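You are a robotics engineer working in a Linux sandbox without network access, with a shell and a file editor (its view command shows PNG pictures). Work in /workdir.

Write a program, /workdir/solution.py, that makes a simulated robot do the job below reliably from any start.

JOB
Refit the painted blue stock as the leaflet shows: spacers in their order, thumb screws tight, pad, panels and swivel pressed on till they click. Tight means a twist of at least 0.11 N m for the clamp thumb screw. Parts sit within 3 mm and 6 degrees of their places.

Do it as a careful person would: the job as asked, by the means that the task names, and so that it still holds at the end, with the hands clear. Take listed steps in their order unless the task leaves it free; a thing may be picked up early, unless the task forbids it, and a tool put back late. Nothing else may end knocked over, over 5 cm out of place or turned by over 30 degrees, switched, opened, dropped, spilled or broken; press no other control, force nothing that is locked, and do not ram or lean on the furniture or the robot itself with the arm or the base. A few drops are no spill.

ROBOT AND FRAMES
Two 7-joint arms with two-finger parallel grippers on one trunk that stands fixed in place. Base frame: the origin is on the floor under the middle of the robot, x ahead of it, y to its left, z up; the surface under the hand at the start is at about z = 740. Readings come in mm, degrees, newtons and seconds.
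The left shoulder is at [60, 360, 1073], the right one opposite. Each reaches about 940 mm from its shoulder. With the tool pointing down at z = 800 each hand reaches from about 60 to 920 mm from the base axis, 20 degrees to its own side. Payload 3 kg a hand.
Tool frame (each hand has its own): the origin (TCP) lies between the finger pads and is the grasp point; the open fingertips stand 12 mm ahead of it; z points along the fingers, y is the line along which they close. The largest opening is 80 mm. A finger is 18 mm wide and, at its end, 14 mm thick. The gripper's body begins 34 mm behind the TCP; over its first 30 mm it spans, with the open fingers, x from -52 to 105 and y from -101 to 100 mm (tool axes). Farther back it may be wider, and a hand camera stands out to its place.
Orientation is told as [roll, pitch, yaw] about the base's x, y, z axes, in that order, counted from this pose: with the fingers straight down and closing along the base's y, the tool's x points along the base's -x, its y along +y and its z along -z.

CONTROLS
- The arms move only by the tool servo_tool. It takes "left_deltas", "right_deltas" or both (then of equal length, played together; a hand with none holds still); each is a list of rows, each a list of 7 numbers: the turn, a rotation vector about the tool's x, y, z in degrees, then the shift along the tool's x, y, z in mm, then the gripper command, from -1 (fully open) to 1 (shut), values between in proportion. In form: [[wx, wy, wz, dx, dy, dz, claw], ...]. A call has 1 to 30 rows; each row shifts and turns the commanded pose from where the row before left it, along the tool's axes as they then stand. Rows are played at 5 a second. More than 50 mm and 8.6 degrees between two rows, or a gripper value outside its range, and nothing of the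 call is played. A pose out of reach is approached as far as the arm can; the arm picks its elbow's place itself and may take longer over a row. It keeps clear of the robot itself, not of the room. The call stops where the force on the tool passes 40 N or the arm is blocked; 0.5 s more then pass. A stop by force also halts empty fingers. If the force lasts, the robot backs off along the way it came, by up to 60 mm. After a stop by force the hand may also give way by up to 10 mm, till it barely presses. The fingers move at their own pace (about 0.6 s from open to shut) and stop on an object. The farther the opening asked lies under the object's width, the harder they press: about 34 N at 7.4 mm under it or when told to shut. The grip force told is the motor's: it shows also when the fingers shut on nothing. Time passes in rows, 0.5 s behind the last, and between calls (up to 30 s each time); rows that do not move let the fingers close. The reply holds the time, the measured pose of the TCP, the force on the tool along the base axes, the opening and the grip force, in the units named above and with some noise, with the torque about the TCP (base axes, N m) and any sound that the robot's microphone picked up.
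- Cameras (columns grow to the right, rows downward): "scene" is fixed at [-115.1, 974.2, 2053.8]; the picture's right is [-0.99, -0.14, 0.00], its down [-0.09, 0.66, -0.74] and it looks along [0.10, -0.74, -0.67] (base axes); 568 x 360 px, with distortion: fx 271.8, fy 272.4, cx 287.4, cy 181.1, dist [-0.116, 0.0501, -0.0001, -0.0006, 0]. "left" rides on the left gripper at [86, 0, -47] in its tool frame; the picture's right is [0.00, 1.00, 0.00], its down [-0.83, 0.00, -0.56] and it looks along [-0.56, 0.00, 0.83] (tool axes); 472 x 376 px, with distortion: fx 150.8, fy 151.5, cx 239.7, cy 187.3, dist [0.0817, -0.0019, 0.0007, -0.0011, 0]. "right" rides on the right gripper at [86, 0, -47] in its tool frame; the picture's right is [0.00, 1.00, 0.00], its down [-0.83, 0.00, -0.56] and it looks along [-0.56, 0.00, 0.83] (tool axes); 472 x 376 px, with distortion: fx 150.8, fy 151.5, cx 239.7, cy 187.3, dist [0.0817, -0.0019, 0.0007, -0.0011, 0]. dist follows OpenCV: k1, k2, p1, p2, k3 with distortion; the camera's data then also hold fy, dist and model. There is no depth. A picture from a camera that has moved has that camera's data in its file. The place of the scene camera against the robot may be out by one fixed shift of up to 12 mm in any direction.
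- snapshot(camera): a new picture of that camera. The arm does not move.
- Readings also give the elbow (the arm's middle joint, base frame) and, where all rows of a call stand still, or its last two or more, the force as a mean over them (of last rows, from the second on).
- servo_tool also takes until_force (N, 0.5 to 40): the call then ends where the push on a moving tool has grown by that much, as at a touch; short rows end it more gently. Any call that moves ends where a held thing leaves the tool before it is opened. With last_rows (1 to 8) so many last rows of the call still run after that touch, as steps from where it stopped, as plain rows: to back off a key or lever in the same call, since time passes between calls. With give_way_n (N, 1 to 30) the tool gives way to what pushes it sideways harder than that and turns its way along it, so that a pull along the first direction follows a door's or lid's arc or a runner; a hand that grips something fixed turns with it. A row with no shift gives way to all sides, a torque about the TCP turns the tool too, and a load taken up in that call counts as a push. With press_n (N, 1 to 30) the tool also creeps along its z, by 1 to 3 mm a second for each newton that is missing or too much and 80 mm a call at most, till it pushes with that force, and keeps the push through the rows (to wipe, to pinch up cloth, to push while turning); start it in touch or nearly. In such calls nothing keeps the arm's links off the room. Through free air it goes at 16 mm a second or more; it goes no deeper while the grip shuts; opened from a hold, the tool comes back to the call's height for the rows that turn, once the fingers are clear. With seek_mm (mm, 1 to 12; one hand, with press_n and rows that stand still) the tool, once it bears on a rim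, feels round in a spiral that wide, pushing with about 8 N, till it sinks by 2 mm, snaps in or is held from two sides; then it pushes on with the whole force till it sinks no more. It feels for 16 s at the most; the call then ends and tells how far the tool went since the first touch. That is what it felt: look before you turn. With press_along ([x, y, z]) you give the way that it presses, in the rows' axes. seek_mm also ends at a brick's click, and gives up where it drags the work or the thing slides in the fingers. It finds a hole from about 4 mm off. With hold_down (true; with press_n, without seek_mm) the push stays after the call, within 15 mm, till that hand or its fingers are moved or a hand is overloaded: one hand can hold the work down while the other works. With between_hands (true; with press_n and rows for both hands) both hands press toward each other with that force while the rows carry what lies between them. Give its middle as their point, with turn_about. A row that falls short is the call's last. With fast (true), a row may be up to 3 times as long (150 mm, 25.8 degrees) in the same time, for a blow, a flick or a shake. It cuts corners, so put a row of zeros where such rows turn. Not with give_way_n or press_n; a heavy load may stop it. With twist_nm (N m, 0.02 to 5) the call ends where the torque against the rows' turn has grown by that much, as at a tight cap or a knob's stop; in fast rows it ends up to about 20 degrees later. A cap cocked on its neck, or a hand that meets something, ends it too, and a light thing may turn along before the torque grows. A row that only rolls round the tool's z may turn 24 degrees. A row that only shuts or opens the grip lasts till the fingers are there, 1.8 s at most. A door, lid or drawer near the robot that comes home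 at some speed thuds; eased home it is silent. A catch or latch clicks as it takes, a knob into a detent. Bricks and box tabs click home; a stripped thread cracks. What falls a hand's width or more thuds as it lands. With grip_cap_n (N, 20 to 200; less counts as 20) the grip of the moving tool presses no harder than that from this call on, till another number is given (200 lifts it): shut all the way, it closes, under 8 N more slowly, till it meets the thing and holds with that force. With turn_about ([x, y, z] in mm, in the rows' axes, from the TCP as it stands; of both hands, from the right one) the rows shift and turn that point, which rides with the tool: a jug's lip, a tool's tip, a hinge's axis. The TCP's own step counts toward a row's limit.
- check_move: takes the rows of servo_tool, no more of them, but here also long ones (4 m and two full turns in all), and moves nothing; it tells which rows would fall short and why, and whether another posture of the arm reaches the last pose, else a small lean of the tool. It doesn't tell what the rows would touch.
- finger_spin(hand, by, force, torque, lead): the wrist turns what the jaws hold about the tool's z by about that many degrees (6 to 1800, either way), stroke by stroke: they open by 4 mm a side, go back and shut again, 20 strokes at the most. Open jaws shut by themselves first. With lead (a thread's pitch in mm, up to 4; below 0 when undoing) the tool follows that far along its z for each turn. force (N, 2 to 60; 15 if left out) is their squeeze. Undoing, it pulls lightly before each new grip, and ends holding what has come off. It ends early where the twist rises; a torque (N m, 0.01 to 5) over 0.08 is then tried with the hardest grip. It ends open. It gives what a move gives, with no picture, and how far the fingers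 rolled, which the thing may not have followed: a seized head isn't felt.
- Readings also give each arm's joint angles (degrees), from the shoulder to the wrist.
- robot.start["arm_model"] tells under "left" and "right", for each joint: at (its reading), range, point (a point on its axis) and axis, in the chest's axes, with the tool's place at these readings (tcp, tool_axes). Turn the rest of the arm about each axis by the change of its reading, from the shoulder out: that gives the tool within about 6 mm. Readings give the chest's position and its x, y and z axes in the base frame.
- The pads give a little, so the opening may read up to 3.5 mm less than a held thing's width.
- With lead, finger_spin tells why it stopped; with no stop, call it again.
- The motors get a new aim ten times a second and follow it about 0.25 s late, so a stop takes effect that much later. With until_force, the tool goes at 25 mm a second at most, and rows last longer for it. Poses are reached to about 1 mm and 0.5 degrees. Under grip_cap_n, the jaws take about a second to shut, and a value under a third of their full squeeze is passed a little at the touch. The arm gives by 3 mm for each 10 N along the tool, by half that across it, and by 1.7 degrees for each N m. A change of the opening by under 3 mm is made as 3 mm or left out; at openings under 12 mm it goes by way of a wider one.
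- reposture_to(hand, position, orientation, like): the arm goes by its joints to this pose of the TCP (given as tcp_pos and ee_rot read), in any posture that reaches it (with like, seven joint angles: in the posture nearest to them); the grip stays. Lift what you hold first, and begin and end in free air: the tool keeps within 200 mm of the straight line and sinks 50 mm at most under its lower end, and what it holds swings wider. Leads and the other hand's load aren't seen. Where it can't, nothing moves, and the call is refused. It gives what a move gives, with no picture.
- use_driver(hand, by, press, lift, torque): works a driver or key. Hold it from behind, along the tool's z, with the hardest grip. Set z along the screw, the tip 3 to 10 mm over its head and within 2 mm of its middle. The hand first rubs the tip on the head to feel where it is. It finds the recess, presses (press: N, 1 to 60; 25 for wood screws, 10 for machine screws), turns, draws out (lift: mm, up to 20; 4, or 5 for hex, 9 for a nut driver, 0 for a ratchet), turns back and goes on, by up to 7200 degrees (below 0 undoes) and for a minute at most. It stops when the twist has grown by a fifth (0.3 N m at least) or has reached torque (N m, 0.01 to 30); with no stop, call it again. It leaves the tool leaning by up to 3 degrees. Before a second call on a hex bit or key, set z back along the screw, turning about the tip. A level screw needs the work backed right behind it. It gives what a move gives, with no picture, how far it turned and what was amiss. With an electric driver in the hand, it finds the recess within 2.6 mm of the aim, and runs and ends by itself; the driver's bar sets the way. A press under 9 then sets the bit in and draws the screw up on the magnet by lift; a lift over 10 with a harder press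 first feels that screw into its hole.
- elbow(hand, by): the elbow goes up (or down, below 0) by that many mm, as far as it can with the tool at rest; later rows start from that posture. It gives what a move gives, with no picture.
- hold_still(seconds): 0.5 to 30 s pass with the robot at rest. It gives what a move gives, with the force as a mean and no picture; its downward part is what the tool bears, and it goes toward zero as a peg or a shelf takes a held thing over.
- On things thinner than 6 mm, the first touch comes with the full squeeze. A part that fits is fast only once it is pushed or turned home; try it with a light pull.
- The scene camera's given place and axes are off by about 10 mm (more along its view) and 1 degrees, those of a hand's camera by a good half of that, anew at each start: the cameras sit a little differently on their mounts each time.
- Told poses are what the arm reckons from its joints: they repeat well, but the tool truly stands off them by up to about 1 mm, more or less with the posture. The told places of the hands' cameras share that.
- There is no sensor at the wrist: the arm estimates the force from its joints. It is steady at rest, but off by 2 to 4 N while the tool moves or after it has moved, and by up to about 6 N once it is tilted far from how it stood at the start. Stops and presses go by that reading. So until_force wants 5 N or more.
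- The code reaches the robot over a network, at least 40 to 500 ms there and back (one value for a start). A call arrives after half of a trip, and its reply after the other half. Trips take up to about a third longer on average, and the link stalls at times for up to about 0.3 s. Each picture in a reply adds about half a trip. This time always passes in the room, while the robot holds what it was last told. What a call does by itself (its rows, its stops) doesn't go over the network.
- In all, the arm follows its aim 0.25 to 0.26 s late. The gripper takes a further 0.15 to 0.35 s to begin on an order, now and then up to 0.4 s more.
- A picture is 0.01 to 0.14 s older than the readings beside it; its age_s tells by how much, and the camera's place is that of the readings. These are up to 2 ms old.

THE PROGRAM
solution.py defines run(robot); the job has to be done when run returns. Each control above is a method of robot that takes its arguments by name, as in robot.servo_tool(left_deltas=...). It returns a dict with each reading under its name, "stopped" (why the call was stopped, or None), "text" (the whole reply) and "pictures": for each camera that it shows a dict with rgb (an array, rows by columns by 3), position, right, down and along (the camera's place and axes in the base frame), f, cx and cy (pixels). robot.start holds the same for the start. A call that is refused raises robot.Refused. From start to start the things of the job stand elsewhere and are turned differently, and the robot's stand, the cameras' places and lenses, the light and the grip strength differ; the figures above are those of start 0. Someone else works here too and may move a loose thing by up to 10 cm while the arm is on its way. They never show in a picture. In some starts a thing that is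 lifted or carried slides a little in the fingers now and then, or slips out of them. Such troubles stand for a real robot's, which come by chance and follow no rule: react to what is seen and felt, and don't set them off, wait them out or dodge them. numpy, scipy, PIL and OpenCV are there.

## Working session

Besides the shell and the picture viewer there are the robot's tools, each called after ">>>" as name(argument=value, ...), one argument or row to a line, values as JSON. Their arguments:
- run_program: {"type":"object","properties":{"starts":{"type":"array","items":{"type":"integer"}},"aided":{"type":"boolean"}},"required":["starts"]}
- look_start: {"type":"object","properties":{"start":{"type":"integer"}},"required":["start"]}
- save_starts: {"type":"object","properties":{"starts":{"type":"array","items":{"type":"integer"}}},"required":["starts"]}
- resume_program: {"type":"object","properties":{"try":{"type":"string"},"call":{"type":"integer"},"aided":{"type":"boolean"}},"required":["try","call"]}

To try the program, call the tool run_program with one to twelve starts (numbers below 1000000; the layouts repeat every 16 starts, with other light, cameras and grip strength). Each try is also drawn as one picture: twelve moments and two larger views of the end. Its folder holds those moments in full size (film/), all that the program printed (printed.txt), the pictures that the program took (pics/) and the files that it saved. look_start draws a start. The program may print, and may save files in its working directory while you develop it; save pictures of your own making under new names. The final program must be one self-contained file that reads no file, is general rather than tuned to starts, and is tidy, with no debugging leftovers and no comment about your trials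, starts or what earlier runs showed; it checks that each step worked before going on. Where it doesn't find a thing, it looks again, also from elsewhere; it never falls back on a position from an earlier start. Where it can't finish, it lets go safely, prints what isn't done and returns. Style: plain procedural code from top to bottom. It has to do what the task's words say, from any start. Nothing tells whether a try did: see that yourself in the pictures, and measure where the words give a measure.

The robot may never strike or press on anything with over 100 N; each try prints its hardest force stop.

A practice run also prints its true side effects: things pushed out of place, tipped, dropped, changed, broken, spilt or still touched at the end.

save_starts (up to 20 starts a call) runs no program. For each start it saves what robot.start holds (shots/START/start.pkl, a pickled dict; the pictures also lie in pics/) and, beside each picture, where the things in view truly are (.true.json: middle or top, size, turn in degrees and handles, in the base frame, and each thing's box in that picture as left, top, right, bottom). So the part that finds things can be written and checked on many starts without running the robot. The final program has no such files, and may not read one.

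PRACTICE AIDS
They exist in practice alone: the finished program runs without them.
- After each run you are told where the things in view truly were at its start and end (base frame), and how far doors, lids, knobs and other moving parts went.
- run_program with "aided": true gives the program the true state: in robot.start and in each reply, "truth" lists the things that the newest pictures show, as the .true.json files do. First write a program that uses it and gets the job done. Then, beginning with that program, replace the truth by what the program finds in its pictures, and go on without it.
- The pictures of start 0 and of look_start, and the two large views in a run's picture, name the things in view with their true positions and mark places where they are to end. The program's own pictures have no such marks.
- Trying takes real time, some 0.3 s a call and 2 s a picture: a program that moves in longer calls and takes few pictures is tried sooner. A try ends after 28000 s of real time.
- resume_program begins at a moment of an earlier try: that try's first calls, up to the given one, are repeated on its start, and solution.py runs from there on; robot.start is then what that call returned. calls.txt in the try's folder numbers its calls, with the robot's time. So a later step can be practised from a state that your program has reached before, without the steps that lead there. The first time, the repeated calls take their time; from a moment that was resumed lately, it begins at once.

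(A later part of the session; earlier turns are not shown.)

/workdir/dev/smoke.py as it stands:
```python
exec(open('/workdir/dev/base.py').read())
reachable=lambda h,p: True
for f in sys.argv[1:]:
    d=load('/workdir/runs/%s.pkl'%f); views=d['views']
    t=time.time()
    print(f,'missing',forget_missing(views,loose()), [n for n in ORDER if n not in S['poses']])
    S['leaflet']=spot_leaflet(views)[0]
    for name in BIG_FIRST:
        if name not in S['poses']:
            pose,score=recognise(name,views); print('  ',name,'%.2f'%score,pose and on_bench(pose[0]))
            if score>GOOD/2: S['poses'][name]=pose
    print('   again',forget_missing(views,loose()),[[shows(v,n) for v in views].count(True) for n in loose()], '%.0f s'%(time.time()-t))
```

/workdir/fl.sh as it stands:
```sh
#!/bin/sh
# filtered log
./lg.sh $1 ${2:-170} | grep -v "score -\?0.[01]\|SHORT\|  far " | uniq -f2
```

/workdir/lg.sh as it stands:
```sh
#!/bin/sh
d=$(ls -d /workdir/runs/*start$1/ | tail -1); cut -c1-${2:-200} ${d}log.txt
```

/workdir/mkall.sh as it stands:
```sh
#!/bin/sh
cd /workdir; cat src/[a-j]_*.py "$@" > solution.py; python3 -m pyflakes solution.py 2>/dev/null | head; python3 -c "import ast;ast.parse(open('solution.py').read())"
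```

```bash
cd /workdir && ./mkall.sh && wc -l solution.py && awk 'length>120' solution.py | wc -l && python3 dev/smoke.py 057_start35/survey021 2>&1 | tail -5
```

```text
2202 solution.py
0
   carbon panel 0.37 [127.11  57.46 747.62]
   rubber panel 0.68 [-63.48 324.26 760.63]
   first thumb screw 0.52 [-161.87   11.23  766.73]
   second thumb screw 0.33 [128.41 142.93 754.01]
   again False [1, 1, 1, 0, 1, 2, 1, 2, 2, 2] 7 s
```

```bash
cd /workdir && ./fl.sh 213 160 | head -60; echo ------; ./fl.sh 216 160 | head -60
```

```text
  30    29 calibrated right [ 0.1 -1.1  2.5 -0.5  0.1 -0.2] [117.9 106.7  94.8]
  30    29    stock [  0.    0.  785.2] yaw 0.1 err [-0.6  0.1  0.2] yaw 0.0
  61    65 calibrated left [-4.6 -2.4 -6.1  0.1 -0.1 -0.1] [148.5 132.6 115.1]
  61    65    stock [  0.    0.  785.7] yaw 0.2 err [-0.  -0.5  0.7] yaw 0.0
  61    65   survey
  91    94    leaflet [154. -84.   0.] -5.8 score 0.60
 105   111    fit first thumb screw score 0.34 at [-173.7  347.5  766.9] yaw -118.6 tilt 89.4 | err [-0.3 -1.3  0.8] true yaw -131.0 tilt 90 pics [22]
 105   111    fit first thumb screw score 0.34 at [-173.7  347.6  766.9] yaw -125.2 tilt 89.4 | err [-0.3 -1.3  0.7] true yaw -131.0 tilt 90 pics [22]
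 106   111   carry first thumb screw to [-140.    70.   766.5] yaw -90
 106   111   pick left first thumb screw cost 11.6 lean [4.5 5.2] yaw -41 at [4.  0.  0.5] cant None
 111   130     shut on 25.8 miss [-0.4 -0.4 -0.2] F [-0.7  0.4  0. ] J [-31.2, 24.4, 12.5, 139.3, -29.9, 22.8, -32.4]
 112   132    picked w 25.8
 114   133       heard: thud
 115   133   INJECTED SLIP first thumb screw near [-162.1  254.8  842.7]
 115   136 TROUBLE <run_path>.Trouble: the first thumb screw has slipped ['secure_screws', 'f', 'carry', 'touch_down', 'travel', 'check_grip']
 117   139 PART white spacer real 101
 117   139   recover first thumb screw
 129   148 TROUBLE <run_path>.Trouble: the first thumb screw is not where it was ['f', 'refit', 'f', 'recover', 'locate']
 131   152 PART white spacer real 108
 131   152   survey
 161   176    leaflet [154. -84.   0.] -7.3 score 0.61
 161   176   recover white spacer
 173   187    fit white spacer score 0.62 at [   6.5 -405.7  771.9] yaw 0.0 tilt 0.2 | err [-1.1  0.8  0.9] true yaw 0.0 tilt 90 pics [36]
 173   187   recover first thumb screw
 191   208 TROUBLE <run_path>.Trouble: the first thumb screw is not where it was ['f', 'refit', 'f', 'recover', 'locate']
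 193   211 PART white spacer real 141
 193   211   survey
 223   241    leaflet [154. -84.   0.] -7.3 score 0.59
 223   241   recover white spacer
 235   251    fit white spacer score 0.62 at [   6.7 -405.6  771.9] yaw 0.1 tilt 0.2 | err [-0.9  1.   0.9] true yaw 0.0 tilt 90 pics [49]
 235   251    fit white spacer score 0.62 at [   6.7 -405.6  771.9] yaw 0.1 tilt 0.1 | err [-0.9  1.   0.9] true yaw 0.0 tilt 90 pics [49]
 235   251   recover first thumb screw
 251   270 TROUBLE <run_path>.Trouble: the first thumb screw is not where it was ['f', 'refit', 'f', 'recover', 'locate']
 253   274 PART white spacer real 172
 253   274   survey
 284   307    leaflet [154. -84.   0.] -5.8 score 0.60
 284   307   recover white spacer
 296   320    fit white spacer score 0.63 at [   6.7 -405.7  771.9] yaw 0.1 tilt 0.1 | err [-0.9  0.8  0.9] true yaw 0.0 tilt 90 pics [62]
 296   320    fit white spacer score 0.63 at [   6.7 -405.7  771.9] yaw 0.1 tilt 0.1 | err [-0.9  0.9  0.9] true yaw 0.0 tilt 90 pics [62]
 296   320   recover first thumb screw
 311   333 TROUBLE <run_path>.Trouble: the first thumb screw is not where it was ['f', 'refit', 'f', 'recover', 'locate']
 313   339 PART white spacer real 206
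 313   339   survey
 344   365    leaflet [154. -84.   0.] -7.3 score 0.61
 344   365   recover white spacer
 356   375    fit white spacer score 0.57 at [   6.5 -405.9  772. ] yaw -0.0 tilt 0.2 | err [-1.1  0.7  1. ] true yaw 0.0 tilt 90 pics [75]
 356   375    fit white spacer score 0.53 at [   9.3 -405.9  772. ] yaw 0.0 tilt 0.2 | err [1.7 0.7 1. ] true yaw 0.0 tilt 90 pics [75]
 356   375    fit white spacer score 0.57 at [   6.5 -405.9  772. ] yaw -0.0 tilt 0.2 | err [-1.1  0.7  1. ] true yaw 0.0 tilt 90 pics [75]
 356   375   recover first thumb screw
 374   397 TROUBLE <run_path>.Trouble: the first thumb screw is not where it was ['f', 'refit', 'f', 'recover', 'locate']
 376   401 PART white spacer real 235
 376   401   survey
 407   431    leaflet [154. -84.   0.] -7.3 score 0.59
 407   431   recover white spacer
 419   442    fit white spacer score 0.62 at [   6.6 -405.7  772.2] yaw 0.1 tilt 0.2 | err [-1.   0.9  1.2] true yaw 0.0 tilt 90 pics [88]
 419   442    fit white spacer score 0.62 at [   6.6 -405.7  772.2] yaw 0.1 tilt 0.1 | err [-1.   0.9  1.2] true yaw 0.0 tilt 90 pics [88]
 419   442   recover first thumb screw
 433   455 TROUBLE <run_path>.Trouble: the first thumb screw is not where it was ['f', 'refit', 'f', 'recover', 'locate']
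 435   460 PART white spacer real 266
 435   460   survey
------
  26    26 calibrated right [ 2.2 -3.5  3.9 -0.4 -0.4 -0.4] [144.2 128.2 111.6]
  26    26    stock [  0.    0.  784.2] yaw -0.1 err [-1.1  0.9 -0.8] yaw 0.0
  57    63 calibrated left [-0.7 -2.3  3.6 -0.1  0.1 -0.1] [157.1 139.3 119.7]
  57    63    stock [  0.   0. 786.] yaw 0.3 err [-1.2 -1.3  1. ] yaw 0.0
  57    63   survey
  90    95    leaflet [186.   8.   0.] -11.7 score 0.60
 104   113    fit second thumb screw score 0.37 at [-197.9   32.3  767.3] yaw 39.6 tilt 89.0 | err [-0.9 -1.   2.1] true yaw -55.0 tilt 90 pics [21]
 104   113    fit second thumb screw score 0.37 at [-197.9   32.3  767.2] yaw -157.5 tilt 89.2 | err [-0.9 -1.   2. ] true yaw -55.0 tilt 90 pics [21]
 105   113   carry second thumb screw to [-140.  -380.   766.5] yaw -90
 105   113   pick left second thumb screw cost 5.3 lean [0.8 0.6] yaw -54 at [2. 0. 0.] cant None
 111   140     shut on 25.4 miss [-0.1 -0.1 -0.2] F [ 0.8 -2.5  0.6] J [14.6, 13.3, 0.7, 166.5, -47.4, 1.3, 8.8]
 112   141    picked w 25.4
 114   142       heard: thud
 115   142   INJECTED SLIP second thumb screw near [-186.2  -50.1  829.5]
 115   146 TROUBLE <run_path>.Trouble: the second thumb screw has slipped ['secure_screws', 'f', 'carry', 'touch_down', 'travel', 'check_grip']
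 117   148 PART white spacer real 112
 117   148   recover second thumb screw
 129   157 TROUBLE <run_path>.Trouble: the second thumb screw is not where it was ['f', 'refit', 'f', 'recover', 'locate']
 131   161 PART white spacer real 120
 131   161   survey
 162   186    leaflet [186.   4.   0.] -11.7 score 0.61
 162   186   recover white spacer
 174   196    fit white spacer score 0.61 at [   7.7 -404.2  770.9] yaw 0.1 tilt 0.1 | err [-0.7  1.5 -0.1] true yaw 0.0 tilt 90 pics [35]
 174   196   recover second thumb screw
 192   213 TROUBLE <run_path>.Trouble: the second thumb screw is not where it was ['f', 'refit', 'f', 'recover', 'locate']
 194   216 PART white spacer real 149
 194   216   survey
 227   245    leaflet [186.   8.   0.] -11.7 score 0.60
 227   245   recover white spacer
 239   255    fit white spacer score 0.62 at [   7.7 -404.1  771.2] yaw 0.0 tilt 0.1 | err [-0.7  1.6  0.2] true yaw 0.0 tilt 90 pics [48]
 239   255    fit white spacer score 0.62 at [   7.7 -404.2  771.2] yaw 0.0 tilt 0.1 | err [-0.6  1.6  0.2] true yaw 0.0 tilt 90 pics [48]
 239   255    fit white spacer score 0.62 at [   7.7 -404.2  771.2] yaw 0.0 tilt 0.1 | err [-0.7  1.6  0.2] true yaw 0.0 tilt 90 pics [48]
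 239   255   recover second thumb screw
 253   268 TROUBLE <run_path>.Trouble: the second thumb screw is not where it was ['f', 'refit', 'f', 'recover', 'locate']
 255   274 PART white spacer real 184
 255   274   survey
 286   299    leaflet [186.   8.   0.] -11.7 score 0.60
 286   299   recover white spacer
 298   311    fit white spacer score 0.60 at [   7.7 -404.1  770.7] yaw 0.1 tilt 0.2 | err [-0.7  1.6 -0.3] true yaw 0.0 tilt 90 pics [61]
 298   311    fit white spacer score 0.60 at [   7.7 -404.1  770.7] yaw 0.1 tilt 0.1 | err [-0.6  1.6 -0.3] true yaw 0.0 tilt 90 pics [61]
 298   311   recover second thumb screw
 316   328 TROUBLE <run_path>.Trouble: the second thumb screw is not where it was ['f', 'refit', 'f', 'recover', 'locate']
 318   331 PART white spacer real 213
 318   331   survey
 352   362    leaflet [186.   4.   0.] -11.7 score 0.61
 352   362   recover white spacer
 364   372    fit white spacer score 0.60 at [   7.8 -404.1  770.7] yaw 0.0 tilt 0.2 | err [-0.5  1.6 -0.3] true yaw 0.0 tilt 90 pics [74]
 364   372    fit white spacer score 0.27 at [  42.6 -404.3  770.7] yaw -0.0 tilt 0.2 | err [34.2  1.5 -0.3] true yaw 0.0 tilt 90 pics [74]
 364   372    fit white spacer score 0.20 at [  56.  -404.4  770.6] yaw -0.0 tilt 0.3 | err [47.6  1.5 -0.4] true yaw 0.0 tilt 90 pics [74]
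 364   372    fit white spacer score 0.59 at [   7.9 -404.2  770.7] yaw 0.1 tilt 0.0 | err [-0.5  1.5 -0.3] true yaw 0.0 tilt 90 pics [74]
 364   372   recover second thumb screw
 381   390 TROUBLE <run_path>.Trouble: the second thumb screw is not where it was ['f', 'refit', 'f', 'recover', 'locate']
 383   392 PART white spacer real 244
 383   392   survey
 415   419    leaflet [186.   4.   0.] -11.7 score 0.60
 415   419   recover white spacer
 427   430    fit white spacer score 0.62 at [   7.5 -404.2  771.1] yaw 0.0 tilt 0.3 | err [-0.9  1.5  0.1] true yaw 0.0 tilt 90 pics [87]
 427   430    fit white spacer score 0.62 at [   7.6 -404.3  771.1] yaw 0.0 tilt 0.1 | err [-0.8  1.4  0.1] true yaw 0.0 tilt 90 pics [87]
 427   430    fit white spacer score 0.62 at [   7.5 -404.3  771.1] yaw 0.0 tilt 0.1 | err [-0.8  1.4  0.1] true yaw 0.0 tilt 90 pics [87]
 427   430   recover second thumb screw
```

>>> run_program(
  starts=[220,221,222,223,224,225,226,227,228,229,230,231],
  aided=false,
)

```text
start 220: the program ran to its end; ended at 1509 s after 1331 calls; force stops 0; side effects: none; picture: runs/092_start220/film.png
truly, at the start (base frame, mm): white butt spacer middle [635.0, -264.0, 771.0], turned 0.0 degrees; grey butt spacer middle [635.0, -159.0, 771.0], turned 0.0 degrees; orange butt spacer middle [635.0, -212.0, 771.0], turned 0.0 degrees; blue cheek rest middle [470.0, -28.0, 771.0], turned 66.0 degrees; black recoil pad middle [635.0, -318.0, 771.0], turned 0.0 degrees; clamp thumb screw middle [535.0, 351.0, 766.0], turned -147.0 degrees; clamp thumb screw middle [508.0, 258.0, 766.0], turned -112.0 degrees; carbon side panel middle [743.0, 431.0, 755.0], turned 129.0 degrees; rubber grip panel middle [632.0, 403.0, 762.0], turned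 132.0 degrees; push button swivel middle [469.0, 345.0, 784.0], turned 0.0 degrees; blue butt stock middle [626.0, 143.0, 785.0], turned -90.0 degrees; beige work board middle [580.0, 70.0, 764.0], turned -90.0 degrees
truly, at the end (base frame, mm): white butt spacer middle [627.0, -27.0, 784.0], turned 0.0 degrees; grey butt spacer middle [627.0, -35.0, 784.0], turned 0.0 degrees; orange butt spacer middle [627.0, -43.0, 784.0], turned 0.0 degrees; blue cheek rest middle [587.0, 70.0, 785.0], turned -90.0 degrees; black recoil pad middle [626.0, -61.0, 785.0], turned 0.0 degrees; clamp thumb screw middle [505.0, 448.0, 762.0], turned -109.0 degrees; carbon side panel middle [743.0, 432.0, 755.0], turned 129.0 degrees; rubber grip panel middle [632.0, 404.0, 762.0], turned 132.0 degrees; push button swivel middle [469.0, 346.0, 784.0], turned 0.0 degrees; blue butt stock middle [626.0, 144.0, 785.0], turned -90.0 degrees; beige work board middle [580.0, 71.0, 764.0], turned -90.0 degrees; stock leaflet middle [911.0, 48.0, 873.0], turned -93.0 degrees
trying again: the second thumb screw has been moved
trying again: the second thumb screw is not where it was
trying again: the second thumb screw is not where it was
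trying again: the second thumb screw is not where it was
trying again: the second thumb screw is not where it was
trying again: the second thumb screw is not where it was
trying again: the second thumb screw is not where it was
trying again: the second thumb screw is not where it was
trying again: the second thumb screw is not where it was
trying again: the second thumb screw is not where it was
not done: second thumb screw, rubber panel, carbon panel, swivel

start 221: the program ran to its end; ended at 1317 s after 962 calls; force stops 0; side effects: none; picture: runs/092_start221/film.png
truly, at the start (base frame, mm): white butt spacer middle [635.0, -264.0, 771.0], turned 0.0 degrees; grey butt spacer middle [635.0, -159.0, 771.0], turned 0.0 degrees; orange butt spacer middle [635.0, -212.0, 771.0], turned 0.0 degrees; blue cheek rest middle [469.0, -338.0, 771.0], turned 114.0 degrees; black recoil pad middle [635.0, -318.0, 771.0], turned 0.0 degrees; clamp thumb screw middle [616.0, 449.0, 765.0], turned -62.0 degrees; clamp thumb screw middle [517.0, 158.0, 765.0], turned 10.0 degrees; carbon side panel middle [729.0, 435.0, 756.0], turned -177.0 degrees; rubber grip panel middle [482.0, 258.0, 762.0], turned 125.0 degrees; push button swivel middle [469.0, 345.0, 784.0], turned 0.0 degrees; blue butt stock middle [626.0, 143.0, 785.0], turned -90.0 degrees; beige work board middle [580.0, 70.0, 764.0], turned -90.0 degrees; stock leaflet middle [918.0, 30.0, 873.0], turned -88.0 degrees
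truly, at the end (base frame, mm): white butt spacer middle [623.0, -28.0, 784.0], turned -1.0 degrees; grey butt spacer middle [623.0, -36.0, 784.0], turned -1.0 degrees; orange butt spacer middle [623.0, -44.0, 784.0], turned -1.0 degrees; blue cheek rest middle [586.0, 70.0, 785.0], turned -91.0 degrees; black recoil pad middle [623.0, -62.0, 785.0], turned -1.0 degrees; clamp thumb screw middle [597.0, 30.0, 808.0], turned 141.0 degrees; carbon side panel middle [648.0, 95.0, 805.0], turned 89.0 degrees; push button swivel middle [654.0, -1.0, 815.0], turned -91.0 degrees; blue butt stock middle [625.0, 143.0, 785.0], turned -91.0 degrees; beige work board middle [580.0, 71.0, 764.0], turned -90.0 degrees; stock leaflet middle [918.0, 30.0, 873.0], turned -88.0 degrees
done

start 222: the program ran to its end; ended at 1683 s after 991 calls; force stops 1, the hardest at 40 N; side effects: none; picture: runs/092_start222/film.png
truly, at the start (base frame, mm): white butt spacer middle [585.0, -364.0, 771.0], turned 0.0 degrees; grey butt spacer middle [585.0, -259.0, 771.0], turned 0.0 degrees; orange butt spacer middle [585.0, -312.0, 771.0], turned 0.0 degrees; blue cheek rest middle [420.0, 22.0, 771.0], turned 163.0 degrees; black recoil pad middle [585.0, -418.0, 771.0], turned 0.0 degrees; clamp thumb screw middle [531.0, 268.0, 765.0], turned 119.0 degrees; clamp thumb screw middle [690.0, 341.0, 765.0], turned -45.0 degrees; carbon side panel middle [630.0, 320.0, 764.0], turned -90.0 degrees; rubber grip panel middle [496.0, 356.0, 762.0], turned 88.0 degrees; push button swivel middle [419.0, 245.0, 784.0], turned 0.0 degrees; blue butt stock middle [576.0, 43.0, 785.0], turned -90.0 degrees; beige work board middle [530.0, -30.0, 764.0], turned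 -90.0 degrees; stock leaflet middle [842.0, -49.0, 873.0], turned -89.0 degrees
truly, at the end (base frame, mm): white butt spacer middle [576.0, -129.0, 784.0], turned -1.0 degrees; grey butt spacer middle [576.0, -137.0, 784.0], turned -1.0 degrees; orange butt spacer middle [576.0, -145.0, 784.0], turned -1.0 degrees; blue cheek rest middle [538.0, -31.0, 785.0], turned -91.0 degrees; black recoil pad middle [575.0, -162.0, 785.0], turned -1.0 degrees; clamp thumb screw middle [550.0, -70.0, 808.0], turned 168.0 degrees; carbon side panel middle [601.0, -5.0, 805.0], turned -91.0 degrees; rubber grip panel middle [604.0, 141.0, 806.0], turned 89.0 degrees; push button swivel middle [607.0, -102.0, 815.0], turned -91.0 degrees; blue butt stock middle [578.0, 43.0, 785.0], turned -91.0 degrees; beige work board middle [530.0, -30.0, 764.0], turned -90.0 degrees; stock leaflet middle [842.0, -49.0, 873.0], turned -89.0 degrees
done

start 223: the program ran to its end; ended at 1467 s after 1113 calls; force stops 0; side effects: none; picture: runs/092_start223/film.png
truly, at the start (base frame, mm): white butt spacer middle [635.0, -314.0, 771.0], turned 0.0 degrees; grey butt spacer middle [635.0, -209.0, 771.0], turned 0.0 degrees; orange butt spacer middle [635.0, -262.0, 771.0], turned 0.0 degrees; blue cheek rest middle [480.0, 9.0, 771.0], turned 118.0 degrees; black recoil pad middle [635.0, -368.0, 771.0], turned 0.0 degrees; clamp thumb screw middle [592.0, 301.0, 766.0], turned -168.0 degrees; clamp thumb screw middle [504.0, 348.0, 766.0], turned -15.0 degrees; carbon side panel middle [746.0, 376.0, 755.0], turned 41.0 degrees; rubber grip panel middle [484.0, 162.0, 762.0], turned 160.0 degrees; push button swivel middle [469.0, 295.0, 784.0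], turned 0.0 degrees; blue butt stock middle [626.0, 93.0, 785.0], turned -90.0 degrees; beige work board middle [580.0, 20.0, 764.0], turned -90.0 degrees; stock leaflet middle [908.0, 17.0, 873.0], turned -84.0 degrees; wooden rod handle middle [860.0, 495.0, 811.0], turned -90.0 degrees; brass rod guide middle [715.0, 545.0, 767.0], turned -90.0 degrees
truly, at the end (base frame, mm): white butt spacer middle [624.0, -78.0, 784.0], turned -1.0 degrees; grey butt spacer middle [623.0, -86.0, 784.0], turned -1.0 degrees; orange butt spacer middle [623.0, -94.0, 784.0], turned -1.0 degrees; blue cheek rest middle [586.0, 20.0, 785.0], turned -90.0 degrees; black recoil pad middle [623.0, -111.0, 785.0], turned -1.0 degrees; clamp thumb screw middle [597.0, -19.0, 808.0], turned -166.0 degrees; carbon side panel middle [649.0, 46.0, 805.0], turned 89.0 degrees; push button swivel middle [655.0, -50.0, 815.0], turned -93.0 degrees; blue butt stock middle [625.0, 94.0, 785.0], turned -91.0 degrees; beige work board middle [580.0, 21.0, 764.0], turned -90.0 degrees; stock leaflet middle [908.0, 17.0, 873.0], turned -84.0 degrees
trying again: the orange spacer has slipped
trying again: the recoil pad has slipped
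done

start 224: the program ran to its end; ended at 1506 s after 946 calls; force stops 0; side effects: none; picture: runs/092_start224/film.png
truly, at the start (base frame, mm): white butt spacer middle [685.0, -314.0, 771.0], turned 0.0 degrees; grey butt spacer middle [685.0, -209.0, 771.0], turned 0.0 degrees; orange butt spacer middle [685.0, -262.0, 771.0], turned 0.0 degrees; blue cheek rest middle [513.0, -399.0, 771.0], turned 156.0 degrees; black recoil pad middle [685.0, -368.0, 771.0], turned 0.0 degrees; clamp thumb screw middle [567.0, 453.0, 765.0], turned 56.0 degrees; clamp thumb screw middle [528.0, 129.0, 765.0], turned -60.0 degrees; carbon side panel middle [745.0, 370.0, 764.0], turned 167.0 degrees; rubber grip panel middle [584.0, 346.0, 763.0], turned 107.0 degrees; push button swivel middle [519.0, 295.0, 784.0], turned 0.0 degrees; blue butt stock middle [676.0, 92.0, 785.0], turned -90.0 degrees; beige work board middle [630.0, 20.0, 764.0], turned -90.0 degrees
truly, at the end (base frame, mm): white butt spacer middle [679.0, -78.0, 784.0], turned -1.0 degrees; grey butt spacer middle [678.0, -86.0, 784.0], turned -1.0 degrees; orange butt spacer middle [678.0, -94.0, 784.0], turned -1.0 degrees; blue cheek rest middle [638.0, 20.0, 785.0], turned -91.0 degrees; black recoil pad middle [678.0, -111.0, 785.0], turned -1.0 degrees; clamp thumb screw middle [651.0, -20.0, 808.0], turned 164.0 degrees; clamp thumb screw middle [652.0, 58.0, 808.0], turned 124.0 degrees; carbon side panel middle [702.0, 46.0, 805.0], turned 89.0 degrees; rubber grip panel middle [704.0, 192.0, 806.0], turned 90.0 degrees; push button swivel middle [709.0, -51.0, 815.0], turned -92.0 degrees; blue butt stock middle [679.0, 94.0, 785.0], turned -91.0 degrees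; beige work board middle [631.0, 20.0, 764.0], turned -90.0 degrees; stock leaflet middle [960.0, 78.0, 873.0], turned -87.0 degrees
done

start 225: the program ran to its end; ended at 1559 s after 1006 calls; force stops 0; side effects: none; picture: runs/092_start225/film.png
truly, at the start (base frame, mm): white butt spacer middle [585.0, -214.0, 771.0], turned 0.0 degrees; grey butt spacer middle [585.0, -109.0, 771.0], turned 0.0 degrees; orange butt spacer middle [585.0, -162.0, 771.0], turned 0.0 degrees; blue cheek rest middle [417.0, -43.0, 771.0], turned 140.0 degrees; black recoil pad middle [585.0, -268.0, 771.0], turned 0.0 degrees; clamp thumb screw middle [474.0, 115.0, 765.0], turned -51.0 degrees; carbon side panel middle [637.0, 502.0, 764.0], turned -179.0 degrees; rubber grip panel middle [444.0, 339.0, 762.0], turned 69.0 degrees; push button swivel middle [419.0, 395.0, 784.0], turned 0.0 degrees; blue butt stock middle [576.0, 193.0, 785.0], turned -90.0 degrees; beige work board middle [530.0, 120.0, 764.0], turned -90.0 degrees; stock leaflet middle [813.0, 137.0, 873.0], turned -89.0 degrees
truly, at the end (base frame, mm): white butt spacer middle [575.0, 22.0, 784.0], turned -1.0 degrees; grey butt spacer middle [575.0, 14.0, 784.0], turned -1.0 degrees; orange butt spacer middle [574.0, 6.0, 784.0], turned -1.0 degrees; blue cheek rest middle [536.0, 120.0, 785.0], turned -90.0 degrees; black recoil pad middle [575.0, -11.0, 785.0], turned -1.0 degrees; clamp thumb screw middle [548.0, 81.0, 808.0], turned 136.0 degrees; clamp thumb screw middle [549.0, 159.0, 808.0], turned 17.0 degrees; carbon side panel middle [599.0, 146.0, 805.0], turned 89.0 degrees; rubber grip panel middle [601.0, 292.0, 806.0], turned 90.0 degrees; push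 button swivel middle [606.0, 50.0, 815.0], turned -95.0 degrees; blue butt stock middle [575.0, 194.0, 785.0], turned -91.0 degrees; beige work board middle [530.0, 121.0, 764.0], turned -90.0 degrees; stock leaflet middle [813.0, 137.0, 873.0], turned -89.0 degrees
done

start 226: the program ran to its end; ended at 1494 s after 978 calls; force stops 0; side effects: none; picture: runs/092_start226/film.png
truly, at the start (base frame, mm): white butt spacer middle [635.0, -264.0, 771.0], turned 0.0 degrees; grey butt spacer middle [635.0, -159.0, 771.0], turned 0.0 degrees; orange butt spacer middle [635.0, -212.0, 771.0], turned 0.0 degrees; blue cheek rest middle [466.0, -235.0, 771.0], turned 93.0 degrees; black recoil pad middle [635.0, -318.0, 771.0], turned 0.0 degrees; clamp thumb screw middle [739.0, 278.0, 765.0], turned -77.0 degrees; clamp thumb screw middle [459.0, 192.0, 765.0], turned -54.0 degrees; carbon side panel middle [680.0, 420.0, 764.0], turned -90.0 degrees; rubber grip panel middle [617.0, 392.0, 762.0], turned -178.0 degrees; push button swivel middle [469.0, 345.0, 784.0], turned 0.0 degrees; blue butt stock middle [626.0, 142.0, 785.0], turned -90.0 degrees; beige work board middle [580.0, 70.0, 764.0], turned -90.0 degrees; stock leaflet middle [928.0, 192.0, 873.0], turned -88.0 degrees
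truly, at the end (base frame, mm): white butt spacer middle [621.0, -28.0, 784.0], turned -2.0 degrees; grey butt spacer middle [622.0, -36.0, 784.0], turned -2.0 degrees; orange butt spacer middle [621.0, -44.0, 784.0], turned -2.0 degrees; blue cheek rest middle [585.0, 70.0, 785.0], turned -91.0 degrees; black recoil pad middle [621.0, -62.0, 785.0], turned -2.0 degrees; clamp thumb screw middle [598.0, 109.0, 808.0], turned -164.0 degrees; clamp thumb screw middle [596.0, 31.0, 808.0], turned 107.0 degrees; carbon side panel middle [648.0, 95.0, 805.0], turned -92.0 degrees; rubber grip panel middle [652.0, 241.0, 806.0], turned 88.0 degrees; push button swivel middle [653.0, -1.0, 815.0], turned -92.0 degrees; blue butt stock middle [625.0, 143.0, 785.0], turned -92.0 degrees; beige work board middle [580.0, 71.0, 764.0], turned -90.0 degrees; stock leaflet middle [928.0, 192.0, 873.0], turned -88.0 degrees
done

start 227: the program ran to its end; ended at 1609 s after 1147 calls; force stops 0; side effects: none; picture: runs/092_start227/film.png
truly, at the start (base frame, mm): white butt spacer middle [635.0, -364.0, 771.0], turned 0.0 degrees; grey butt spacer middle [635.0, -259.0, 771.0], turned 0.0 degrees; orange butt spacer middle [635.0, -312.0, 771.0], turned 0.0 degrees; blue cheek rest middle [458.0, -405.0, 771.0], turned -170.0 degrees; black recoil pad middle [635.0, -418.0, 771.0], turned 0.0 degrees; clamp thumb screw middle [766.0, 186.0, 749.0], turned -37.0 degrees; clamp thumb screw middle [477.0, 54.0, 766.0], turned 89.0 degrees; carbon side panel middle [755.0, 100.0, 748.0], turned -87.0 degrees; rubber grip panel middle [563.0, 367.0, 762.0], turned -144.0 degrees; push button swivel middle [469.0, 245.0, 784.0], turned 0.0 degrees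; blue butt stock middle [626.0, 43.0, 785.0], turned -90.0 degrees; beige work board middle [580.0, -30.0, 764.0], turned -90.0 degrees; stock leaflet middle [891.0, -59.0, 873.0], turned -86.0 degrees
truly, at the end (base frame, mm): white butt spacer middle [626.0, -129.0, 784.0], turned -1.0 degrees; grey butt spacer middle [626.0, -137.0, 784.0], turned -1.0 degrees; orange butt spacer middle [625.0, -145.0, 784.0], turned -1.0 degrees; blue cheek rest middle [587.0, -30.0, 785.0], turned -91.0 degrees; black recoil pad middle [625.0, -162.0, 785.0], turned -1.0 degrees; clamp thumb screw middle [599.0, -70.0, 808.0], turned 165.0 degrees; clamp thumb screw middle [601.0, 8.0, 808.0], turned -134.0 degrees; carbon side panel middle [651.0, -5.0, 805.0], turned 89.0 degrees; rubber grip panel middle [654.0, 141.0, 806.0], turned -92.0 degrees; push button swivel middle [656.0, -102.0, 815.0], turned -92.0 degrees; blue butt stock middle [628.0, 43.0, 785.0], turned -91.0 degrees; beige work board middle [580.0, -29.0, 764.0], turned -90.0 degrees; stock leaflet middle [893.0, -59.0, 873.0], turned -87.0 degrees
trying again: the carbon panel sits too askew in the fingers
done

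start 228: the program ran to its end; ended at 1573 s after 1023 calls; force stops 1, the hardest at 40 N; side effects: none; picture: runs/092_start228/film.png
truly, at the start (base frame, mm): white butt spacer middle [585.0, -214.0, 771.0], turned 0.0 degrees; grey butt spacer middle [585.0, -109.0, 771.0], turned 0.0 degrees; orange butt spacer middle [585.0, -162.0, 771.0], turned 0.0 degrees; blue cheek rest middle [413.0, 1.0, 771.0], turned 151.0 degrees; black recoil pad middle [585.0, -268.0, 771.0], turned 0.0 degrees; clamp thumb screw middle [513.0, 422.0, 766.0], turned -32.0 degrees; clamp thumb screw middle [501.0, 502.0, 766.0], turned -54.0 degrees; carbon side panel middle [698.0, 448.0, 755.0], turned 47.0 degrees; rubber grip panel middle [369.0, 286.0, 756.0], turned 52.0 degrees; push button swivel middle [419.0, 395.0, 784.0], turned 0.0 degrees; blue butt stock middle [576.0, 192.0, 785.0], turned -90.0 degrees; beige work board middle [530.0, 120.0, 764.0], turned -90.0 degrees; stock leaflet middle [844.0, 108.0, 873.0], turned -87.0 degrees
truly, at the end (base frame, mm): white butt spacer middle [574.0, 22.0, 784.0], turned -1.0 degrees; grey butt spacer middle [574.0, 14.0, 784.0], turned -1.0 degrees; orange butt spacer middle [573.0, 6.0, 784.0], turned -1.0 degrees; blue cheek rest middle [536.0, 120.0, 785.0], turned -91.0 degrees; black recoil pad middle [574.0, -11.0, 785.0], turned -1.0 degrees; clamp thumb screw middle [549.0, 159.0, 808.0], turned -75.0 degrees; clamp thumb screw middle [548.0, 81.0, 808.0], turned -103.0 degrees; carbon side panel middle [599.0, 146.0, 805.0], turned 89.0 degrees; rubber grip panel middle [601.0, 292.0, 806.0], turned 89.0 degrees; push button swivel middle [605.0, 49.0, 815.0], turned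 -92.0 degrees; blue butt stock middle [576.0, 194.0, 785.0], turned -91.0 degrees; beige work board middle [530.0, 121.0, 764.0], turned -90.0 degrees; stock leaflet middle [844.0, 108.0, 873.0], turned -87.0 degrees
done

start 229: the program ran to its end; ended at 1601 s after 965 calls; force stops 0; side effects: none; picture: runs/092_start229/film.png
truly, at the start (base frame, mm): white butt spacer middle [685.0, -264.0, 771.0], turned 0.0 degrees; grey butt spacer middle [685.0, -159.0, 771.0], turned 0.0 degrees; orange butt spacer middle [685.0, -212.0, 771.0], turned 0.0 degrees; blue cheek rest middle [523.0, -3.0, 771.0], turned 88.0 degrees; black recoil pad middle [685.0, -318.0, 771.0], turned 0.0 degrees; clamp thumb screw middle [492.0, 499.0, 766.0], turned -131.0 degrees; clamp thumb screw middle [573.0, 384.0, 762.0], turned -104.0 degrees; carbon side panel middle [697.0, 355.0, 760.0], turned 167.0 degrees; rubber grip panel middle [795.0, 322.0, 750.0], turned -1.0 degrees; push button swivel middle [519.0, 345.0, 784.0], turned 0.0 degrees; blue butt stock middle [676.0, 143.0, 785.0], turned -90.0 degrees; beige work board middle [630.0, 70.0, 764.0], turned -90.0 degrees
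truly, at the end (base frame, mm): white butt spacer middle [673.0, -28.0, 784.0], turned -2.0 degrees; grey butt spacer middle [673.0, -36.0, 784.0], turned -2.0 degrees; orange butt spacer middle [672.0, -44.0, 784.0], turned -2.0 degrees; blue cheek rest middle [635.0, 70.0, 785.0], turned -92.0 degrees; black recoil pad middle [672.0, -62.0, 785.0], turned -2.0 degrees; clamp thumb screw middle [647.0, 31.0, 808.0], turned 6.0 degrees; carbon side panel middle [699.0, 95.0, 805.0], turned -92.0 degrees; rubber grip panel middle [704.0, 241.0, 806.0], turned -91.0 degrees; push button swivel middle [704.0, -1.0, 815.0], turned -93.0 degrees; blue butt stock middle [677.0, 143.0, 785.0], turned -92.0 degrees; beige work board middle [630.0, 71.0, 764.0], turned -90.0 degrees; stock leaflet middle [926.0, 48.0, 873.0], turned -97.0 degrees
done

start 230: the program ran to its end; ended at 1488 s after 1054 calls; force stops 1, the hardest at 40 N; side effects: none; picture: runs/092_start230/film.png
truly, at the start (base frame, mm): white butt spacer middle [635.0, -214.0, 771.0], turned 0.0 degrees; grey butt spacer middle [635.0, -109.0, 771.0], turned 0.0 degrees; orange butt spacer middle [635.0, -162.0, 771.0], turned 0.0 degrees; blue cheek rest middle [465.0, 4.0, 771.0], turned -140.0 degrees; black recoil pad middle [635.0, -268.0, 771.0], turned 0.0 degrees; clamp thumb screw middle [613.0, 410.0, 765.0], turned 114.0 degrees; clamp thumb screw middle [459.0, 283.0, 765.0], turned -36.0 degrees; carbon side panel middle [740.0, 430.0, 755.0], turned -118.0 degrees; rubber grip panel middle [412.0, 458.0, 750.0], turned 168.0 degrees; push button swivel middle [469.0, 395.0, 784.0], turned 0.0 degrees; blue butt stock middle [626.0, 193.0, 785.0],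 turned -90.0 degrees; beige work board middle [580.0, 120.0, 764.0], turned -90.0 degrees
truly, at the end (base frame, mm): white butt spacer middle [625.0, 22.0, 784.0], turned -1.0 degrees; grey butt spacer middle [625.0, 14.0, 784.0], turned -1.0 degrees; orange butt spacer middle [624.0, 6.0, 784.0], turned -1.0 degrees; blue cheek rest middle [587.0, 121.0, 785.0], turned -91.0 degrees; black recoil pad middle [624.0, -11.0, 785.0], turned -1.0 degrees; clamp thumb screw middle [599.0, 81.0, 808.0], turned 152.0 degrees; clamp thumb screw middle [601.0, 159.0, 808.0], turned 108.0 degrees; carbon side panel middle [650.0, 146.0, 805.0], turned -91.0 degrees; rubber grip panel middle [654.0, 292.0, 806.0], turned 88.0 degrees; push button swivel middle [656.0, 49.0, 815.0], turned -92.0 degrees; blue butt stock middle [627.0, 194.0, 785.0], turned -91.0 degrees; beige work board middle [580.0, 121.0, 764.0], turned -90.0 degrees; stock leaflet middle [938.0, 144.0, 873.0], turned -104.0 degrees
done

start 231: the program ran to its end; ended at 1526 s after 960 calls; force stops 1, the hardest at 40 N; side effects: none; picture: runs/092_start231/film.png
truly, at the start (base frame, mm): white butt spacer middle [685.0, -314.0, 771.0], turned 0.0 degrees; grey butt spacer middle [685.0, -209.0, 771.0], turned 0.0 degrees; orange butt spacer middle [685.0, -262.0, 771.0], turned 0.0 degrees; blue cheek rest middle [539.0, 49.0, 771.0], turned 92.0 degrees; black recoil pad middle [685.0, -368.0, 771.0], turned 0.0 degrees; clamp thumb screw middle [767.0, 289.0, 765.0], turned -115.0 degrees; clamp thumb screw middle [503.0, 224.0, 765.0], turned 75.0 degrees; carbon side panel middle [769.0, 380.0, 757.0], turned -49.0 degrees; rubber grip panel middle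 [559.0, 407.0, 762.0], turned -12.0 degrees; push button swivel middle [519.0, 295.0, 784.0], turned 0.0 degrees; blue butt stock middle [676.0, 93.0, 785.0], turned -90.0 degrees; beige work board middle [630.0, 20.0, 764.0], turned -90.0 degrees
truly, at the end (base frame, mm): white butt spacer middle [676.0, -78.0, 784.0], turned -1.0 degrees; grey butt spacer middle [676.0, -86.0, 784.0], turned -1.0 degrees; orange butt spacer middle [676.0, -94.0, 784.0], turned -1.0 degrees; blue cheek rest middle [637.0, 20.0, 785.0], turned -92.0 degrees; black recoil pad middle [675.0, -111.0, 785.0], turned -1.0 degrees; clamp thumb screw middle [650.0, 59.0, 808.0], turned 105.0 degrees; clamp thumb screw middle [649.0, -19.0, 808.0], turned -167.0 degrees; carbon side panel middle [700.0, 46.0, 805.0], turned -91.0 degrees; rubber grip panel middle [703.0, 192.0, 806.0], turned -91.0 degrees; push button swivel middle [706.0, -51.0, 815.0], turned -91.0 degrees; blue butt stock middle [677.0, 94.0, 785.0], turned -91.0 degrees; beige work board middle [630.0, 21.0, 764.0], turned -90.0 degrees; stock leaflet middle [926.0, 100.0, 873.0], turned -87.0 degrees
done
```

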